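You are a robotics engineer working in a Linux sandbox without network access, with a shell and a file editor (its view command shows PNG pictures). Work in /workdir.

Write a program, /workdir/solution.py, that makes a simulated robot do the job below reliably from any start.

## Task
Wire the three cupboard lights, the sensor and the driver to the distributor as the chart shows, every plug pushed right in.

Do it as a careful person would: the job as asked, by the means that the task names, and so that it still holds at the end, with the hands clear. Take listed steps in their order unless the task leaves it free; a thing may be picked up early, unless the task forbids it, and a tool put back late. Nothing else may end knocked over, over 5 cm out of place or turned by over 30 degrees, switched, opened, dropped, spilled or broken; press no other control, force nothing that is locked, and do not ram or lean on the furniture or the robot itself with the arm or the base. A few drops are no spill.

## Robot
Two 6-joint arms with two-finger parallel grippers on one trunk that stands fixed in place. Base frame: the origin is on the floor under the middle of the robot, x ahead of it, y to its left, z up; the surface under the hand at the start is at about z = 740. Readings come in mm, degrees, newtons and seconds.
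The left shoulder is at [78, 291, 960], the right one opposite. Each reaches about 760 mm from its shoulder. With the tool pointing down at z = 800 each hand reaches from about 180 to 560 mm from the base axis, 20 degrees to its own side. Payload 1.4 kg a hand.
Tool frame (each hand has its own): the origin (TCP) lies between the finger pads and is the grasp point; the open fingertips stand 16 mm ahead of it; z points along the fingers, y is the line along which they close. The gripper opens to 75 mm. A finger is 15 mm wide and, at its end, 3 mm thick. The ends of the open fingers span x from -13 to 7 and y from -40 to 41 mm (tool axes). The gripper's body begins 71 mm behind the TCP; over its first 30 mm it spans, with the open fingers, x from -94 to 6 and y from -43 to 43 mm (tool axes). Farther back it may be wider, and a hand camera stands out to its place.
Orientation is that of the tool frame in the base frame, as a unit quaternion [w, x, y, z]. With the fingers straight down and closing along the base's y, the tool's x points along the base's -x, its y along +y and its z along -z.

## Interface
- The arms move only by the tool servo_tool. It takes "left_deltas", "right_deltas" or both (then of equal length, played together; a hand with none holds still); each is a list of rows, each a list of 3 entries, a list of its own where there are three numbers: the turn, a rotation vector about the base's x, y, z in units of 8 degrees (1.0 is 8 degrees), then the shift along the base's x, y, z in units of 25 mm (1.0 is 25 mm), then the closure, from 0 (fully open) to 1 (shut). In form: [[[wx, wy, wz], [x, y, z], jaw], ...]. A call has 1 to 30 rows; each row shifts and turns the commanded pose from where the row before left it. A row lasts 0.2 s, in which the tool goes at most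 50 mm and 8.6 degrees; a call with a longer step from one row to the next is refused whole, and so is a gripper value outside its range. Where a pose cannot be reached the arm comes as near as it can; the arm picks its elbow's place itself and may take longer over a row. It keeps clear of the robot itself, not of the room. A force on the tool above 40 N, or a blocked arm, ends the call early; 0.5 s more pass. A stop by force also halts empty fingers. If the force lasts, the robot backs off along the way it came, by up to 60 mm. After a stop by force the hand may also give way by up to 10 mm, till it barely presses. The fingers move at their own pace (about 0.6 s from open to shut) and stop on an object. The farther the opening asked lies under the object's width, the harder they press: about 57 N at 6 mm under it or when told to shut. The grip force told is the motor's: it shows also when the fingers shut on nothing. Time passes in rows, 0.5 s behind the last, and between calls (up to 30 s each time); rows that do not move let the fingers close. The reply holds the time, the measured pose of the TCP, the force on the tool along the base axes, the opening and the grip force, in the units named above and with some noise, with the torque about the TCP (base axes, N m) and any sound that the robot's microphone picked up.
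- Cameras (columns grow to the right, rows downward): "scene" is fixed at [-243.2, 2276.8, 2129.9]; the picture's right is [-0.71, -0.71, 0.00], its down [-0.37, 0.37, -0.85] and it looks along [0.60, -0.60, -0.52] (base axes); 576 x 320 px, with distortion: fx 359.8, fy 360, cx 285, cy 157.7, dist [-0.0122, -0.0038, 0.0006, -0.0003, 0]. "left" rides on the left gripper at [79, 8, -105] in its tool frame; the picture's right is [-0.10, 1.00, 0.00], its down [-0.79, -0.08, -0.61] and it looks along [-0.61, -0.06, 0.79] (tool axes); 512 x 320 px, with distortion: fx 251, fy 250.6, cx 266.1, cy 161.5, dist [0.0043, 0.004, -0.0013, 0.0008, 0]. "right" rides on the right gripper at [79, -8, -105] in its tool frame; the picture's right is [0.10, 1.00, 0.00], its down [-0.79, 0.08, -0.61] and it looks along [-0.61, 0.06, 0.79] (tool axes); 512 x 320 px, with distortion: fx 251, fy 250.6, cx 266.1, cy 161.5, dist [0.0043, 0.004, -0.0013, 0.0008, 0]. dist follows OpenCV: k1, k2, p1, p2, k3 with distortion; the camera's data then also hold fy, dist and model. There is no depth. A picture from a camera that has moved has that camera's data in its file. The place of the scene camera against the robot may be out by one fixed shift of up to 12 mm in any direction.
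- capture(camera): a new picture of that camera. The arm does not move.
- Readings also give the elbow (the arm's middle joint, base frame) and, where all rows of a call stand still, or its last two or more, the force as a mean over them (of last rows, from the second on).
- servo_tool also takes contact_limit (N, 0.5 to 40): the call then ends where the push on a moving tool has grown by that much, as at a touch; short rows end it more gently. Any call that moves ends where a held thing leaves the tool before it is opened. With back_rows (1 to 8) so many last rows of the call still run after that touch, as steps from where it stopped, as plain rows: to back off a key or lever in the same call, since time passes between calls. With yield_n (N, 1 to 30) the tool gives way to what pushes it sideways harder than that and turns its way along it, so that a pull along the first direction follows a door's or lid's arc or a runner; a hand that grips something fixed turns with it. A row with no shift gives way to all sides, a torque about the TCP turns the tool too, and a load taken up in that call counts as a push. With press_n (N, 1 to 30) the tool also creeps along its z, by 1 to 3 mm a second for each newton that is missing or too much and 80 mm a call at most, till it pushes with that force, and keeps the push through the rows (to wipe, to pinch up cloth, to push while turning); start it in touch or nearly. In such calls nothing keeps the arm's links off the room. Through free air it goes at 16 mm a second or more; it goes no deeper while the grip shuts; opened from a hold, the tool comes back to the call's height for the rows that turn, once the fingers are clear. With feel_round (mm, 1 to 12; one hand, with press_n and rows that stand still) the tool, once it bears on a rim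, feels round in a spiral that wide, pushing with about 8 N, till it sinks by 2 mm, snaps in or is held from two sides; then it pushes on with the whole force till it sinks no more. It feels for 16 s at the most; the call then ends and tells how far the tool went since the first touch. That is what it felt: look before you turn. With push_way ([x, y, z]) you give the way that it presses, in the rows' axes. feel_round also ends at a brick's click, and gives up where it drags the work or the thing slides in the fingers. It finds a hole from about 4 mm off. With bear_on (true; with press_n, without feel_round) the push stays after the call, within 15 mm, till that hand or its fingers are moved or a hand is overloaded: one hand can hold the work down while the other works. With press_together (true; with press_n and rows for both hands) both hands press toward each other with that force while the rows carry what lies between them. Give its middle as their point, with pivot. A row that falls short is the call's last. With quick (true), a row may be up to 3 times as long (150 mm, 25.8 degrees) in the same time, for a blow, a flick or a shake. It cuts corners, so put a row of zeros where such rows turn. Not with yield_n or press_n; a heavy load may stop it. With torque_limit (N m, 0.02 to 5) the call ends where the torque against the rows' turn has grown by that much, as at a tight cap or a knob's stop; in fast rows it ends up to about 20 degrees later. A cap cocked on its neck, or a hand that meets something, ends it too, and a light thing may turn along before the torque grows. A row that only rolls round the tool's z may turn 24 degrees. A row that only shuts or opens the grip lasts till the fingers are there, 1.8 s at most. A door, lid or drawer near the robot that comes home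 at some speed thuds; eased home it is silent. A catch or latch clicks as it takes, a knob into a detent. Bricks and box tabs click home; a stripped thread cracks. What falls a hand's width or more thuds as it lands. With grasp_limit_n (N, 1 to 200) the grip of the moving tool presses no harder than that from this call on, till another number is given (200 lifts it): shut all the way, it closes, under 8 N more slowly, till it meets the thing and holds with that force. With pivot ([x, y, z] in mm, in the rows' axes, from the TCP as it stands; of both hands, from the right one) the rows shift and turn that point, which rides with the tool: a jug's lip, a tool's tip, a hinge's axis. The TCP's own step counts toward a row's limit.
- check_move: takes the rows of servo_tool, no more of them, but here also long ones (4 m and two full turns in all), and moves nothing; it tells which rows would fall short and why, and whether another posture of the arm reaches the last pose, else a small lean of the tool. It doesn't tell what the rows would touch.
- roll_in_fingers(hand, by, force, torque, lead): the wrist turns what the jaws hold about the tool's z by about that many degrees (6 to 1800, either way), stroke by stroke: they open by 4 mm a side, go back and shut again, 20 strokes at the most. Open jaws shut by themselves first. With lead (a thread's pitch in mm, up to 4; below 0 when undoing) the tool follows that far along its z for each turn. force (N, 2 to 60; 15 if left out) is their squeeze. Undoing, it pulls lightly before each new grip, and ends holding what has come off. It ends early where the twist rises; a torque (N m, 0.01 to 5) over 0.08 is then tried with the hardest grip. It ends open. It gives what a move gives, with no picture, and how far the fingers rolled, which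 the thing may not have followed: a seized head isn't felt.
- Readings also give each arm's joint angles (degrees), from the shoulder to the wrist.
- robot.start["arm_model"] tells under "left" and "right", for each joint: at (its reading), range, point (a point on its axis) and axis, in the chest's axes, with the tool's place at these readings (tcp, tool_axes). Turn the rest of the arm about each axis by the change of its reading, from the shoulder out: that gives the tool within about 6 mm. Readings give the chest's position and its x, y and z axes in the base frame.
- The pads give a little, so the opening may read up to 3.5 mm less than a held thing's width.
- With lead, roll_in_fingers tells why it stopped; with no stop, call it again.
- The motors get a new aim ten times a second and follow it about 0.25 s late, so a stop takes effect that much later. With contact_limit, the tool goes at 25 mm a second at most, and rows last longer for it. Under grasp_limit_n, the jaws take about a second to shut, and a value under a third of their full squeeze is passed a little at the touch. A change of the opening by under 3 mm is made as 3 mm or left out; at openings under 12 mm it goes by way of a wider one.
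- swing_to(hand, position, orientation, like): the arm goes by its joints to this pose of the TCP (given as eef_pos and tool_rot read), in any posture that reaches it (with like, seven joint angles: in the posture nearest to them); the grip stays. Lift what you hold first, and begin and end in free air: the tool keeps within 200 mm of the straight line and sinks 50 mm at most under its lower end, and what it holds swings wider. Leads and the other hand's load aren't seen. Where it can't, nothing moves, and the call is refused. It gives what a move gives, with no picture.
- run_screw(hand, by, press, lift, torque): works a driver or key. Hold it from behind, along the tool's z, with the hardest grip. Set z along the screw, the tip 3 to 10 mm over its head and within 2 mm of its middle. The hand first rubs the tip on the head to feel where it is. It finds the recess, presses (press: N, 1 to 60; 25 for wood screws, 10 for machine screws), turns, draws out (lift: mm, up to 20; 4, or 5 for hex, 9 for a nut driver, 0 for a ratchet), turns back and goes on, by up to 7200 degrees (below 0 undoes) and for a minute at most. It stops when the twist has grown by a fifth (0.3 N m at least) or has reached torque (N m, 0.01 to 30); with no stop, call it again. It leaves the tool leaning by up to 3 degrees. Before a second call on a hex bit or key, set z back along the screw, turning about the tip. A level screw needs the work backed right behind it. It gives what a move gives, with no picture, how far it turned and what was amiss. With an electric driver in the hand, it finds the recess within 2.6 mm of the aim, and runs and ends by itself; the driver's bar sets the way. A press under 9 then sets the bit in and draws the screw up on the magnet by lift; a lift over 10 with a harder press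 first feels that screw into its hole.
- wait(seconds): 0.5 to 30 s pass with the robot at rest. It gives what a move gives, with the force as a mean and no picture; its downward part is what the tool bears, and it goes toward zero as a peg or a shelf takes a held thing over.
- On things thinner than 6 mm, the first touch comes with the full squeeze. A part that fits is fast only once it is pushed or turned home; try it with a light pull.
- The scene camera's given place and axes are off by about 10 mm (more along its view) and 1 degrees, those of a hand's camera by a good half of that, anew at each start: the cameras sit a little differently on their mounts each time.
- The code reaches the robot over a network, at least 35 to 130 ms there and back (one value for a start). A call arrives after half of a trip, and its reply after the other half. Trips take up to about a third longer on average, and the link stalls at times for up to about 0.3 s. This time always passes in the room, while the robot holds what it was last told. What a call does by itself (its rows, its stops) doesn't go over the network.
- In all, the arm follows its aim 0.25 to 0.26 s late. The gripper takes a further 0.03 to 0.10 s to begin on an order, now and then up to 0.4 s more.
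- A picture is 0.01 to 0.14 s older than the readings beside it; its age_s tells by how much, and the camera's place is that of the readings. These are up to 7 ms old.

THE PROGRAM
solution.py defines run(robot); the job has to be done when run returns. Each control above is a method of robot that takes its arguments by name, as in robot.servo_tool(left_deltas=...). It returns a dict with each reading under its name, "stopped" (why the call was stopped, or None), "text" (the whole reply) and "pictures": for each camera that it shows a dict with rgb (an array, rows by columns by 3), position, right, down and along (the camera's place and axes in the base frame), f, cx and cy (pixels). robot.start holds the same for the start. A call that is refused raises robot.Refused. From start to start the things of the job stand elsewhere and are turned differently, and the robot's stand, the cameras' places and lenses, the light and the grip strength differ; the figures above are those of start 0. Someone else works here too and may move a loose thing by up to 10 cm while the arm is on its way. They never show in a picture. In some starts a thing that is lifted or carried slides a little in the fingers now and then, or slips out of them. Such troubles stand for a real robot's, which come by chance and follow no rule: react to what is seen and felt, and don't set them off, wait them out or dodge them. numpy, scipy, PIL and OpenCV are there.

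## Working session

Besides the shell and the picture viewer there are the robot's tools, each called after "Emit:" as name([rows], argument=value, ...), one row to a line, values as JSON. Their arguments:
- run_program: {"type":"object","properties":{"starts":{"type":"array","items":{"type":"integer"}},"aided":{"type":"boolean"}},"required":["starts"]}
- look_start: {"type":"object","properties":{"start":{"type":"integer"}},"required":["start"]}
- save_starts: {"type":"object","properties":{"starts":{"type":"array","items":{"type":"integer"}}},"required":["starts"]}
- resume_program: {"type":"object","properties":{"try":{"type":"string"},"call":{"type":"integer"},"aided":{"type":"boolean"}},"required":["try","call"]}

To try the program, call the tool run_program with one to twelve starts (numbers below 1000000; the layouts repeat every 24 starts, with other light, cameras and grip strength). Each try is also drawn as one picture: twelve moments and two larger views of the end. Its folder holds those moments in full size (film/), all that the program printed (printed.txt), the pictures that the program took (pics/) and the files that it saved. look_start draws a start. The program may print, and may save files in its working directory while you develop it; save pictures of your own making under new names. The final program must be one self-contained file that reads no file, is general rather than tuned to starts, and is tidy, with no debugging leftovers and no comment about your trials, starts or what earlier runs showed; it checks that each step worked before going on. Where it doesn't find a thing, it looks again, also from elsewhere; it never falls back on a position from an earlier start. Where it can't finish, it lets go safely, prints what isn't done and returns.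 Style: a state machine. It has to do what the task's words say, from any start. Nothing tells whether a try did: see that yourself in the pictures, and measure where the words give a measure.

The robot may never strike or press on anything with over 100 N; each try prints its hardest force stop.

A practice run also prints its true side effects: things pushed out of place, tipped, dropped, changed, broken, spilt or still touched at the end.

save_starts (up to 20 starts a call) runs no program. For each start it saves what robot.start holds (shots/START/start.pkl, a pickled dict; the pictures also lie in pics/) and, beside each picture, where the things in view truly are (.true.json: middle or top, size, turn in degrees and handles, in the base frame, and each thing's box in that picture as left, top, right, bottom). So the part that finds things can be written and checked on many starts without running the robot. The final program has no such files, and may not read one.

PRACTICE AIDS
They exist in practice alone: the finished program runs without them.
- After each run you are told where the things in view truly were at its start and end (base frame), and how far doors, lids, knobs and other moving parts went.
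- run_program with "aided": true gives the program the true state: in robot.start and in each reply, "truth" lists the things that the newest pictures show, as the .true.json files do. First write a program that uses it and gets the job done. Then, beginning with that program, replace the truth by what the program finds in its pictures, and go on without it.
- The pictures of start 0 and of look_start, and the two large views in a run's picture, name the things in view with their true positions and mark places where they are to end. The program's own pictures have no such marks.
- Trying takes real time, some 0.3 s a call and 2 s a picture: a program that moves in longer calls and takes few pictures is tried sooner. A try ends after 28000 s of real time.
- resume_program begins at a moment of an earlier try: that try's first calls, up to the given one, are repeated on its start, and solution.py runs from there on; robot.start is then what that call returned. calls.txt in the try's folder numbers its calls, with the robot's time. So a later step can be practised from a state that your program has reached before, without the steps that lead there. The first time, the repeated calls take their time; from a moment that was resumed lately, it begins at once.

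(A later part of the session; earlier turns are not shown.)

```bash
cd /workdir; cat src/z_job.py
```

```text
# ----------------------------------------------------------------------------------------------------------------
# The job
# ----------------------------------------------------------------------------------------------------------------

# Hand poses for the first look round, as (x, y on the arm's own side, z, heading to that side, tilt).
OVERVIEW = ((300, 330, 960, 0, -5), (330, 150, 980, 0, 10), (370, 220, 950, 0, 28), (380, 20, 950, -20, 22),
            (290, 60, 920, -30, 0))
# Near views of the sockets and of the table, as (ahead, to the arm's own side, height, swing, tilt, distance).
SURVEY_SIGHTS = (*[(-65, side, SOCKET_HEIGHT, 0, 30, 183) for side in (260, 130, 0, -100)],
                 (-120, -50, TABLE, -85, 20, 235), (-100, 80, TABLE, -50, 20, 235), (-95, 285, TABLE, 45, 20, 235),
                 (-120, 380, TABLE, 80, 20, 235), (-190, 300, TABLE, 0, 0, 235), (-150, 80, TABLE, 0, 0, 235))
# Views of the chart, as (left, swing, tilt, distance).
CHART_SIGHTS = ((220, 0, 52, 450), (205, 10, 58, 400), (240, -10, 55, 420), (220, 20, 50, 470))
SOCKETS = (*LAMPS, SENSOR, *TERMINALS.values())
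LIFT, CARRY = 24.0, 52.0
FLEX = 0.35  # mm that the hand seems to advance for each newton that it pushes with
# How to try the pin, as (left, up) from the socket and a pitch; one that misses slides down the face.
PROBES = ((0.0, 1.2, 0.0), (0.0, 3.8, 0.0), (0.0, 1.5, 0.0), (2.2, 2.5, 0.0), (-2.2, 2.5, 0.0), (0.0, 1.5, 6.0),
          (0.0, 1.5, -6.0), (0.0, -2.0, 0.0), (0.0, 2.5, 0.0), (0.0, 6.0, 3.0))
# Each push as (N, pitch, yaw): the hand rocks by these angles, and holds less hard, so that a canted pin straightens.
PUSHES = ((4, 0, 0), (7, 0, 0), (10, 3, 0), (13, 4, 0), (16, 5, 0), (16, 4, 2), (19, 4, -2), (22, 5, 0), (25, 3, 0))
STEADY_PUSH, PUSHING_GRIP, FULL_GRIP = 10.0, 27.0, 200.0  # N; harder pushes come as pulses
PULLS = (0.0, 5.0, 9.0, 13.0)
SEATED = 4.5  # a plug that is seen farther out of its socket than this is pushed again
ASKEW = 18.0  # a plug that is pitched by more than this in the fingers is laid down and taken anew
SURE_PAIRING = 25.0
DETOUR = 5.0  # a direct plan that costs more than this is weighed against laying the plug down first
MOST_SETBACKS, MOST_RESEATS, MOST_STATES = 30, 4, 700
UNUSABLE = (ValueError, IndexError, cv2.error)  # what comes of fitting something to a picture that does not show it


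class State(enum.Enum):
    SURVEY = "find the board and calibrate the arms"
    CHART = "read the chart"
    SCAN = "find the loose plugs"
    CHOOSE = "choose the next plug"
    INSPECT = "look closely at the plug"
    DRAW = "draw the plug away from the board"
    TUG = "bring the plug out by its cable"
    PICK = "pick up the plug"
    LAY = "lay the plug down"
    GAUGE = "see how the plug sits in the fingers"
    INSERT = "plug it in"
    VERIFY = "check the sockets"
    RESEAT = "push a plug home again"
    RECOVER = "let go and get clear"
    FINISH = "withdraw"
    DONE = "done"


class Job:
    """The state machine: each state's method does its step, checks it and returns the next state."""

    def __init__(self, robot):
        self.rig = Rig(robot)
        self.arms = self.rig.arms
        self.views = [View(robot.start["pictures"][arm.hand], arm) for arm in self.arms]
        self.board = self.wiring = self.table = None
        self.step = self.end = self.plan = self.grip = self.held = None
        self.is_due, self.opening = False, OPEN_GAP
        self.setbacks = self.doubts = 0

    def run(self, state=State.SURVEY):
        for count in itertools.count():
            note("==", state.name)  #DBG
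            try:
                state = getattr(self, state.name.lower())()
            except (Trouble, *UNUSABLE) as trouble:
                print(f"Could not {state.value}: {trouble}.")
                note("TROUBLE", state.name, trouble if isinstance(trouble, Trouble) else _tb.format_exc())  #DBG
                self.setbacks += 1
                state = (State.DONE if state is State.FINISH else State.FINISH if self.setbacks > MOST_SETBACKS + 2
                         else State.RECOVER)
            if state is State.DONE:
                return self.report()
            if state in (State.CHOOSE, State.VERIFY) and count > MOST_STATES:
                state = State.FINISH

    def report(self):
        if not self.wiring:
            print("Not done: nothing is wired.")
            return
        undone = ", ".join(end.colour for end in self.wiring.ends if end.socket is None or not end.snapped)
        print(f"Not done: these plugs are not right in: {undone}." if undone else "Done: all nine plugs are in.")

    # Looking

    def behold(self, ahead, left, height, swing, tilt, distance, arms=None):
        """A view of a place in the board's frame, by the arm on that side if it can, or None."""
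        point = self.board.place(ahead, left, height)
        arms = arms or sorted(self.arms, key=lambda arm: -arm.side * point[1])
        return self.rig.behold(arms, point, self.board.heading + swing, tilt, distance)

    def vary(self, spread):
        """An offset that differs after each setback, so that a second look comes from elsewhere."""
        return spread * math.sin(2.4 * (self.setbacks + self.doubts))

    def look_round(self, arm):
        """Views of the table with open fingers, from which the camera's mount is found."""
        arm.set_gap(FULL_GAP)
        views = []
        for x, y, z, heading, tilt in OVERVIEW:
            self.rig.reach(arm, vec(x + self.vary(20.0), arm.side * (y + self.vary(40.0)), z),
                           tool_axes(arm.side * heading + self.vary(12.0), tilt))
            views.append(self.rig.look(arm))
        groups = [views] + [list(group) for group in itertools.combinations(views, 2)]
        if arm.eye is arm.told_eye and not any(find_mount(arm, group) for group in groups):
            raise Trouble(f"the {arm.hand} fingertips do not stand out in the pictures")
        return views

    def survey(self):
        views = self.views[:2] + [view for arm in self.arms for view in self.look_round(arm)]
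        survey = Survey(self.arms)
        for view in views:
            view.update()
            survey.add(view)
        survey.fit()
        self.board, likeness = Board.find(views)
        note("board", self.board.origin, self.board.heading, likeness)  #DBG
        if likeness < 0.4:
            raise Trouble("the board is not in sight")
        for arm in self.arms[::-1]:
            arm.set_gap(0.0)
            for ahead, left, height, swing, tilt, distance in SURVEY_SIGHTS:
                view = self.behold(ahead, 30.0 + arm.side * left, height, arm.side * swing, tilt, distance, [arm])
                if view:
                    views.append(view)
                    survey.add(view)
        agreeing = survey.fit()
        sighted = self.board.refine(views, SOCKETS)
        note("survey", agreeing, sighted, *[arm.model for arm in self.arms])  #DBG
        if min(agreeing) < 150 or sighted < 8:
            raise Trouble("too few marks and sockets are seen")
        self.views = views
        return State.CHART

    def chart(self):
        readings = []
        for arm in self.arms:
            arm.set_gap(FULL_GAP)
        for left, swing, tilt, distance in CHART_SIGHTS:
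            view = self.behold(195.0, left + self.vary(40.0), TABLE + 110.0, swing + self.vary(8.0), tilt, distance)
            reading = view and read_chart(view, self.board, self.views)
            note("chart", reading)  #DBG
            if reading and reading in readings:
                self.wiring, self.views = Wiring(self.board, reading), []
                return State.SCAN
            readings.append(reading)
        raise Trouble("no two readings agree")

    def scan(self):
        spots = [(-65, 370), (-180, 370), (-180, 160), (-65, 160), (-65, -50), (-180, -50), (-180, -260), (-65, -260)]
        for arm in self.arms:
            arm.set_gap(0.0)
        views = [self.behold(ahead + self.vary(15.0), left + self.vary(35.0), TABLE, self.vary(15.0), 0.0, 235.0)
                 for ahead, left in (spots[::-1] if self.arms[0] in self.rig.parked else spots)]
        self.table = Scan([view for view in views if view], self.board)
        self.wiring.update(self.table, lambda end: self.way_out(end) == math.inf)
        return State.CHOOSE

    # Deciding

    def choose(self):
        if not self.wiring.loose():
            return State.VERIFY
        steps, margin = self.wiring.steps()
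        note("margin", round(min(margin, 999)))  #DBG
        if (margin < SURE_PAIRING or not all(step.end.in_sight for step in steps)) and self.doubts < 2:
            self.doubts += 1
            return State.SCAN
        movable = [step for step in steps if step.end.in_sight and step.end.handled < 2 and step.end.balks < 2]
        self.step = next((step for step in movable if self.wiring.is_in_the_way(step, steps[0])), steps[0])
        self.end, self.is_due = self.step.end, self.step is steps[0]
        if not self.end.plug:
            self.end.plug = Plug(self.end.colour, self.board.place(-25.0, self.step.socket, TABLE), self.board.axes)
        self.make_plan()
        return State.TUG if self.plan.grip.hold.action == "TUG" else State.INSPECT

    def planner(self, plug):
        end, board = self.end, self.board
        loose = [other.plug for other in self.wiring.loose() if other is not end and other.in_sight]
        seated = [seat(board, other.colour, other.socket) for other in self.wiring.seated() if other is not end]
        return Planner(self.arms, board, self.step, plug, loose, seated)

    def other_end(self):
        """The plug at the other end of the chosen lead, if it is known, and whether it is fixed there."""
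        other = self.step.other
        if other is None:
            return seat(self.board, RED, DRIVER, out=-2 * HALF_LENGTH - TAIL), True
        if other.socket is not None:
            return seat(self.board, other.colour, other.socket), True
        return other.plug if other.in_sight else None, False

    def places(self, planner, stow):
        """Where the chosen plug could be laid down, given where the other end of its lead is."""
        (other, taut), arches = self.other_end(), set(itertools.chain(*self.wiring.circuits)) - {self.step.socket}
        anchor = (self.board.place(-45.0, self.step.other_socket, TABLE) if taut
                  else other.place(-HALF_LENGTH - TAIL) if other else None)
        return planner.places(self.table, anchor, taut, arches, stow)

    def make_plan(self, sure=True):
        end, planner = self.end, self.planner(self.end.plug)
        self.plan = cheapest([planner.direct()] if self.is_due and sure and not planner.needs_bow else [])
        if self.plan.cost > DETOUR:
            grips = list(planner.grips())
            detour = planner.detour(grips, self.places(planner, stow=end.colour != WHITE and not self.is_due))
            self.plan = detour if detour.cost + 1.0 < self.plan.cost else self.plan
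            hardship = cheapest(grips).cost if self.plan else math.inf
            if hardship > END_TO_END.cost:
                pull = cheapest([*planner.drawings(), *planner.tugs(self.table, *self.other_end())])
                self.plan = pull if pull.cost < hardship else self.plan
        if not self.plan:
            end.balks += 1
            raise Trouble(f"no hand can take the {end.colour} plug")
        p, g = self.plan, self.plan.grip  #DBG
        note("plan", end.colour, self.board.local(end.plug.centre)[:2].round(), round(end.plug.heading), "to", self.step.socket, g.arm.hand, "cost", round(p.cost, 1), "z", g.tool[:, 2], "rev" * int(g.tool[1, 1] < 0), g.hold.action, "along", round(g.hold.along), "roll", p.lean[1], "goal", p.goal and (self.board.local(p.goal.centre)[:2].round().tolist(), round(p.goal.heading)))  #DBG

    def look_closely(self):
        """Renews the chosen plug's pose from a near view by the arm that is to handle it, if need be from the sides."""
        end, grip, sightings = self.end, self.plan.grip, []
        for arm in self.arms:
            arm.set_gap(OPEN_GAP)
        heading = heading_of(grip.pose(end.plug)[1][:, 1]) - 90.0
        others = [other.plug.centre for other in self.wiring.loose(end.colour) if other is not end and other.in_sight]
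        for swing, tilt, handicap in ((0.0, 3.0, 0.0), (55.0, 15.0, 2.5), (-55.0, 15.0, 2.5)):
            sight = end.plug.centre, heading + swing, tilt, 205.0
            view = self.rig.behold([grip.arm], *sight) or self.rig.behold(self.arms, *sight)
            near = [plug for plug in (Scan([view], self.board).plugs(end.colour, end.plug.centre, 45.0) if view else [])
                    if plug.fit > 0.8 * LEAST_FIT[end.colour]
                    and norm(plug.centre - end.plug.centre) < min([30.0, *(norm(plug.centre - at) for at in others)])]
            note("inspect", [((p.centre - end.plug.centre) @ end.plug.axes, round(wrap(p.heading - end.plug.heading), 1), round(float(p.fit), 2), round(float(p.surety), 2)) for p in near])  #DBG
            sightings += [(0.5 * norm(plug.centre - end.plug.centre) - 10.0 * plug.fit + handicap, plug)
                          for plug in near]
            if any(plug.fit > 1.5 * LEAST_FIT[end.colour] for plug in near):
                break
        if not sightings:
            end.mistrust(grip)
            raise Trouble(f"the {end.colour} plug is not where it was")
        end.see(min(sightings, key=lambda sighting: sighting[0])[1])

    def inspect(self):
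        self.look_closely()
        self.make_plan(sure=self.end.plug.surety > 0.6 or self.end.handled > 2)
        return State[self.plan.grip.hold.action]

    # Handling

    def close_on(self, *gaps, bearing=0.0):
        """Sets the open fingers down as planned and closes them to these gaps, bearing on the table by so many N."""
        rig, grip, plug = self.rig, self.plan.grip, self.end.plug
        arm, (tcp, tool) = grip.arm, grip.pose(plug)
        self.end.mistrust(grip)
        self.opening = max(grip.hold.gap, OPEN_GAP)
        arm.set_gap(grip.hold.gap)
        rig.reach(arm, tcp + 19.0 * UP, tool)
        rig.move(arm, (tcp + 13.0 * UP, tool), speed=5.0)
        rig.settle(arm, tcp + 13.0 * UP, tool, (1.8, 1.0, 2.5), plug.axes)
        rig.move(arm, (tcp, tool), speed=3.5)
        note("down", (arm.true_pose()[0] - tcp) @ plug.axes, arm.force)  #DBG
        if arm.true_pose()[0][2] < tcp[2] + 6.0 or arm.force[2] < 3.0:
            rig.settle(arm, tcp, tool, (3.0, 2.0, 0.9), plug.axes, nudges=3)
        if arm.true_pose()[0][2] > tcp[2] + 3.5:
            raise Trouble("something lies under the fingers")
        if bearing:
            rig.ramp(arm, rig.loaded(arm, tool, FINGERTIP, -bearing * UP))
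            note("bear", (arm.true_pose()[0] - tcp) @ plug.axes, arm.force)  #DBG
        for gap in gaps:
            rig.grip(arm, gap)
        note("shut", (arm.true_pose()[0] - tcp) @ plug.axes, np.degrees(rotvec_of(arm.true_pose()[1] @ tool.T)), arm.gap, arm.force)  #DBG

    def take_hold(self):
        grip = self.plan.grip
        if not grip.is_holding():
            raise Trouble("the fingers did not close on the plug alone")
        self.grip = self.held = grip.closed(*grip.arm.true_pose(), self.end.plug)

    def draw(self):
        end, arm = self.end, self.plan.grip.arm
        self.close_on(2 * HALF_LENGTH - 4.0)
        at, rot = arm.true_pose()
        self.rig.tow(arm, (at + self.plan.goal.centre - end.plug.centre + 3.0 * UP, rot), speed=5.0)
        note("drawn", arm.gap, arm.force)  #DBG
        if arm.gap < 2 * HALF_LENGTH - 2.5:
            raise Trouble("the fingers did not keep it")
        end.plug.centre = self.plan.goal.centre
        self.let_go(arm)
        return State.CHOOSE

    def tug(self):
        """Pulls at the cable; the next scan shows whether the plug has come along."""
        end, arm = self.end, self.plan.grip.arm
        self.close_on(8.0, 0.0, bearing=6.0)  # in two stages, so that slanted fingers have time to sink to the table
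        if arm.gap > 9.0:
            raise Trouble("the fingers did not close on the cable alone")
        (at, rot), pull = arm.true_pose(), self.plan.goal.centre - end.plug.centre
        self.rig.tow(arm, (at + 0.1 * pull + 6.0 * UP, rot), (at + pull + 10.0 * UP, rot), speed=8.0)
        end.plug.centre = end.plug.centre + 0.7 * pull
        self.let_go(arm)
        return State.SCAN

    def pick(self):
        self.close_on(0.0)
        self.take_hold()
        self.lift()
        self.end.failures.clear()
        self.end.handled += 1
        return State.LAY if self.plan.goal else State.GAUGE

    def lift(self):
        """Raises the held plug, drawing it back from under whatever may lie on its nose and away from the board."""
        arm, plug = self.grip.arm, self.grip.below(self.end.plug)
        at, rot = arm.true_pose()
        shift = -18.0 * level(plug.heading)
        shift -= max(0.0, self.board.local(plug.centre + shift)[0] + 35.0) * self.board.axes[:, 0]
        shift *= arm.strain(at + shift + LIFT * UP, rot) < math.inf
        self.rig.tow(arm, (at + 0.2 * shift + 7.0 * UP, rot), (at + shift + LIFT * UP, rot), speed=9.0)
        self.grip.check()

    def put_down(self, grip, goal):
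        arm = grip.arm
        tcp, tool = grip.pose(goal)
        at, rot = arm.true_pose()
        over = tcp + LIFT * UP - 25.0 * level(goal.heading)
        rise = min(norm(over - at) / 4.0, CARRY - LIFT) * UP
        self.rig.tow(arm, (at + rise, rot), (over + rise, tool), (over, tool), speed=15.0)
        grip.check()
        self.rig.move(arm, (tcp + 6.0 * UP, tool), (tcp - 0.5 * UP, tool), speed=6.0)
        self.end.plug = grip.below(self.end.plug)
        self.let_go(arm)

    def let_go(self, arm):
        """Opens the fingers and raises them so high that a cable which hangs on one of them slides off."""
        self.grip = None
        self.rig.grip(arm, max(arm.gap, self.opening))
        at, rot = arm.true_pose()
        height = next((z for z in (CRUISE + 70.0, CRUISE + 35.0) if arm.strain(vec(at[:2], z), rot) < math.inf), CRUISE)
        if at[2] < height - 10.0:
            self.rig.move(arm, (vec(at[:2], height), rot), speed=14.0)

    def lay(self):
        self.put_down(self.grip, self.plan.goal)
        return State.CHOOSE if self.is_due else State.SCAN

    # Plugging in

    def gauge(self):
        rig, end, grip = self.rig, self.end, self.grip
        toward = math.copysign(1.0, self.step.other_socket - self.step.socket)
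        upright = 8.0 - math.degrees(math.atan2(grip.tool[0, 2], -grip.tool[2, 2]))
        poses = [grip.pose(seat(self.board, end.colour, self.step.socket + toward * left, SOCKET_HEIGHT + up, 95.0,
                                (upright + pitch, self.plan.lean[1])))
                 for pitch in (0.0, 12.0) for left, up in ((35, 20), (10, 10), (-15, 20), (-40, 10))]
        poses = [pose for pose in poses if grip.arm.strain(*pose) < math.inf][:2]
        if not poses:
            raise Trouble("the hand cannot show it to its camera")
        at, rot = grip.arm.true_pose()
        views = []
        for way in ([(at + (CARRY - LIFT) * UP, rot), poses[0]], poses[-1:]):
            rig.tow(grip.arm, *way, speed=15.0)
            grip.check()
            views.append(rig.look(grip.arm))
        pitch, shift = sit_in_hand(views, self.board, grip, end.colour)
        if abs(pitch) > ASKEW and end.handled < 5:
            raise Trouble("it hangs askew in the fingers")
        self.held = grip.tipped(pitch, shift)
        return State.INSERT

    def line_up(self, out, left=0.0, up=0.0):
        """The hand's pose with the held plug so far out of its socket, and so far off the socket's axis."""
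        plug = seat(self.board, self.end.colour, self.step.socket + left, SOCKET_HEIGHT + up, out, self.plan.lean)
        return self.held.pose(plug)

    def insert(self):
        rig, end, arm, pin = self.rig, self.end, self.held.arm, PIN[self.end.colour]
        *probe, pitch = PROBES[end.misses % len(PROBES)]
        planner = self.planner(end.plug)
        self.plan = next(filter(None, (planner.way_in(self.held, pitch + skew) for skew in (0, -4, 4, -8, 8))), None)
        if not self.plan:
            raise Trouble("it sits askew in the fingers")
        offset = self.sight_socket() + probe
        rig.move(arm, self.line_up(pin + 18.0, offset[0], 12.0), self.line_up(pin + 10.0, *offset), speed=10.0)
        rig.move(arm, self.line_up(pin + 5.0, *offset), speed=3.0)
        rig.settle(arm, *self.line_up(pin + 5.0, *offset), (1.8, 0.5, 0.5), self.board.axes,
                   self.held.point(HALF_LENGTH + pin), nudges=8)
        self.held.check()
        note("probe", probe, self.plan.lean)  #DBG
        return self.drive_home(offset)

    def drive_home(self, offset):
        """Pushes the plug in and lets go of it if it snaps home or sticks; else draws it back for another try."""
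        end = self.end
        if self.push(offset):
            end.snapped, end.reseats = True, 0
        if end.snapped or not self.draw_back():
            end.socket, end.step, self.doubts = self.step.socket, self.step, 0
            self.let_go(self.held.arm)
            return State.SCAN if end.snapped and self.wiring.loose() else State.VERIFY
        end.socket, end.misses = None, end.misses + 1
        if end.misses % 2 == 0:
            raise Trouble("the plug does not go home")
        return State.GAUGE

    def way_left(self, offset, force=0.0):
        """How far the held plug seems to be from home, as (out, left, up), while the hand pushes with this force."""
        (at, rot), (tcp, tool) = self.held.arm.true_pose(), self.line_up(0.0, *offset)
        tip = self.held.point(HALF_LENGTH + PIN[self.end.colour])
        return (at + rot @ tip - tcp - tool @ tip) @ self.board.axes * [-1, 1, 1] + [FLEX * force, 0, 0]

    def sight_socket(self):
        """Looks past the fingers at the socket and its open neighbours. Returns how far (left, up) they are off."""
        arm, socket, filled = self.held.arm, self.step.socket, [end.socket for end in self.wiring.ends]
        near, sightings = [left for left in SOCKETS if left not in filled and abs(left - socket) < 100.0], []
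        for aside in (-38.0 * arm.side, 52.0 * arm.side):
            way = self.line_up(60.0, aside, 24.0), self.line_up(32.0, aside, 20.0)
            if socket not in dict(sightings) and arm.strain(*way[1]) < math.inf:
                self.rig.tow(arm, *way, speed=12.0)
                sightings += self.board.sightings(self.rig.look(arm), near, 6.0)
                note("offsets", [(left, (seen - [left, SOCKET_HEIGHT]).round(1)) for left, seen in sightings])  #DBG
        weights = [1.0 / (1.0 + abs(left - socket) / 30.0) for left, _ in sightings]
        return sum((weight * (seen - [left, SOCKET_HEIGHT]) for weight, (left, seen) in zip(weights, sightings)),
                   np.zeros(2)) / (0.15 + sum(weights))

    def push(self, offset):
        """Feeds the pin into the socket and pushes ever harder until the plug snaps home. Tells whether it did."""
        rig, arm = self.rig, self.held.arm
        tcp, tool = self.line_up(0.0, *offset)
        tip, ahead = self.held.point(HALF_LENGTH + PIN[self.end.colour]), self.board.axes[:, 0]
        rig.heard, steady, stopped = "", 1.5, None
        rig.squeeze(arm, PUSHING_GRIP)
        rig.move(arm, (tcp, tool), speed=2.0)
        for force, pitch, yaw in PUSHES:
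            out, *aside = self.way_left(offset, 0.0 if stopped else steady)
            note("  push", steady, self.way_left(offset, 0.0 if stopped else steady), arm.force, rig.heard)  #DBG
            astray = out < -5.0 or norm(aside) > max(steady, 6.5) or (out > 14.0 and force > STEADY_PUSH)
            if "snap" in rig.heard or astray or "force" in str(stopped):
                break
            note("  shove", force)  #DBG
            steady, rock = min(force, STEADY_PUSH), turn(self.board.axes @ np.radians([0.0, pitch, yaw]))
            peak, one_way, other_way = [rig.loaded(arm, spin @ tool, tip, force * ahead)
                                        for spin in (np.eye(3), rock, rock.T)]
            pulse = [peak, one_way, peak, other_way, peak] if pitch else []
            stopped = rig.ramp(arm, *pulse, *[rig.loaded(arm, tool, tip, steady * ahead)] * 2)
        rig.ramp(arm, rig.loaded(arm, tool, tip, 0.0 * ahead), pace=4.0)
        rig.squeeze(arm, FULL_GRIP)
        note("  eased", self.way_left(offset), arm.force, arm.gap, rig.heard)  #DBG
        return "snap" in rig.heard

    def draw_back(self):
        """Pulls the held plug back from its socket, harder if it sticks. Tells whether it came."""
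        rig, arm, back = self.rig, self.held.arm, -self.board.axes[:, 0]
        (at, rot), tool, tip = arm.true_pose(), self.line_up(0.0)[1], self.held.point(HALF_LENGTH)
        start = at + rot @ tip
        rig.move(arm, (at + 20.0 * back, rot), speed=4.0)
        for force in PULLS:
            if force:
                rig.ramp(arm, *[rig.loaded(arm, tool, tip, force * back)] * 2)
            at, rot = arm.true_pose()
            note("  pull", force, (at + rot @ tip - start) @ self.board.axes, arm.force)  #DBG
            if (at + rot @ tip - start) @ back > 8.0 + FLEX * force:
                return True
        rig.ramp(arm, rig.loaded(arm, tool, tip, 0.0 * back), pace=4.0)
        return False

    def way_out(self, end):
        """How far a plug is seen to stand out of its socket; if it seems to, the middle one of three looks counts."""
        outs = []
        for swing, tilt in ((0.0, 0.0), (25.0, -8.0), (-25.0, 4.0)):
            view = self.behold(-27.0, end.socket, SOCKET_HEIGHT, swing + self.vary(8.0), tilt, 180.0)
            outs += [sit_in_socket(view, self.board, end.colour, end.socket)] if view else []
            if outs and outs[0] <= SEATED:
                break
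        return np.median(outs) if outs else 0.0

    def verify(self):
        for arm in self.arms:
            arm.set_gap(0.0)
        for end in sorted(self.wiring.seated(), key=lambda end: (end.snapped, -end.socket)):
            if end.reseats < (int(not self.wiring.loose()) if end.snapped else MOST_RESEATS):
                out = self.way_out(end)
                if out > SEATED or not end.snapped:
                    end.plug = seat(self.board, end.colour, end.socket, out=min(out, 8.0))
                    self.end, self.step = end, end.step
                    return State.RESEAT
        return State.SCAN if self.wiring.loose() else State.FINISH

    def reseat(self):
        end = self.end
        end.reseats += 1
        self.plan = cheapest(self.planner(end.plug).entries[BODY_HOLDS[0]])
        if not self.plan:
            raise Trouble("no hand can reach it")
        end.plug.axes = frame(self.board.heading, *self.plan.lean)
        self.close_on(0.0)
        if self.plan.grip.arm.gap < 9.0:
            self.wiring.unseat(end)
        self.take_hold()
        return self.drive_home(np.zeros(2))

    # Ending

    def recover(self):
        grip, self.grip = self.grip, None
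        if grip and grip.is_holding():
            self.lay_aside(grip)
        for arm in self.arms:
            if arm not in self.rig.parked:
                self.let_go(arm)
        if self.setbacks > MOST_SETBACKS:
            return State.FINISH
        return State.SCAN if self.wiring else State.SURVEY

    def lay_aside(self, grip):
        """Draws the held plug back from the board and lays it on a clear spot, unless it lies on the table already."""
        at, rot = grip.arm.true_pose()
        if (at + rot @ grip.point(0.0))[2] > TABLE + 12.0:
            back = min(LAID + 5.0 - self.board.local(grip.below(self.end.plug).centre)[0], 0.0)
            self.rig.follow(grip.arm, self.rig.path(grip.arm, [(at + back * self.board.axes[:, 0], rot)], 5.0))
            grip.check()
            planner = self.planner(grip.below(self.end.plug))
            plan = planner.detour([Plan(0.0, grip)], self.places(planner, stow=False))
            self.put_down(grip, plan.goal or planner.plug)

    def finish(self):
        for arm in self.arms:
            self.rig.park(arm)
        return State.DONE


def run(robot):
    Job(robot).run()
```

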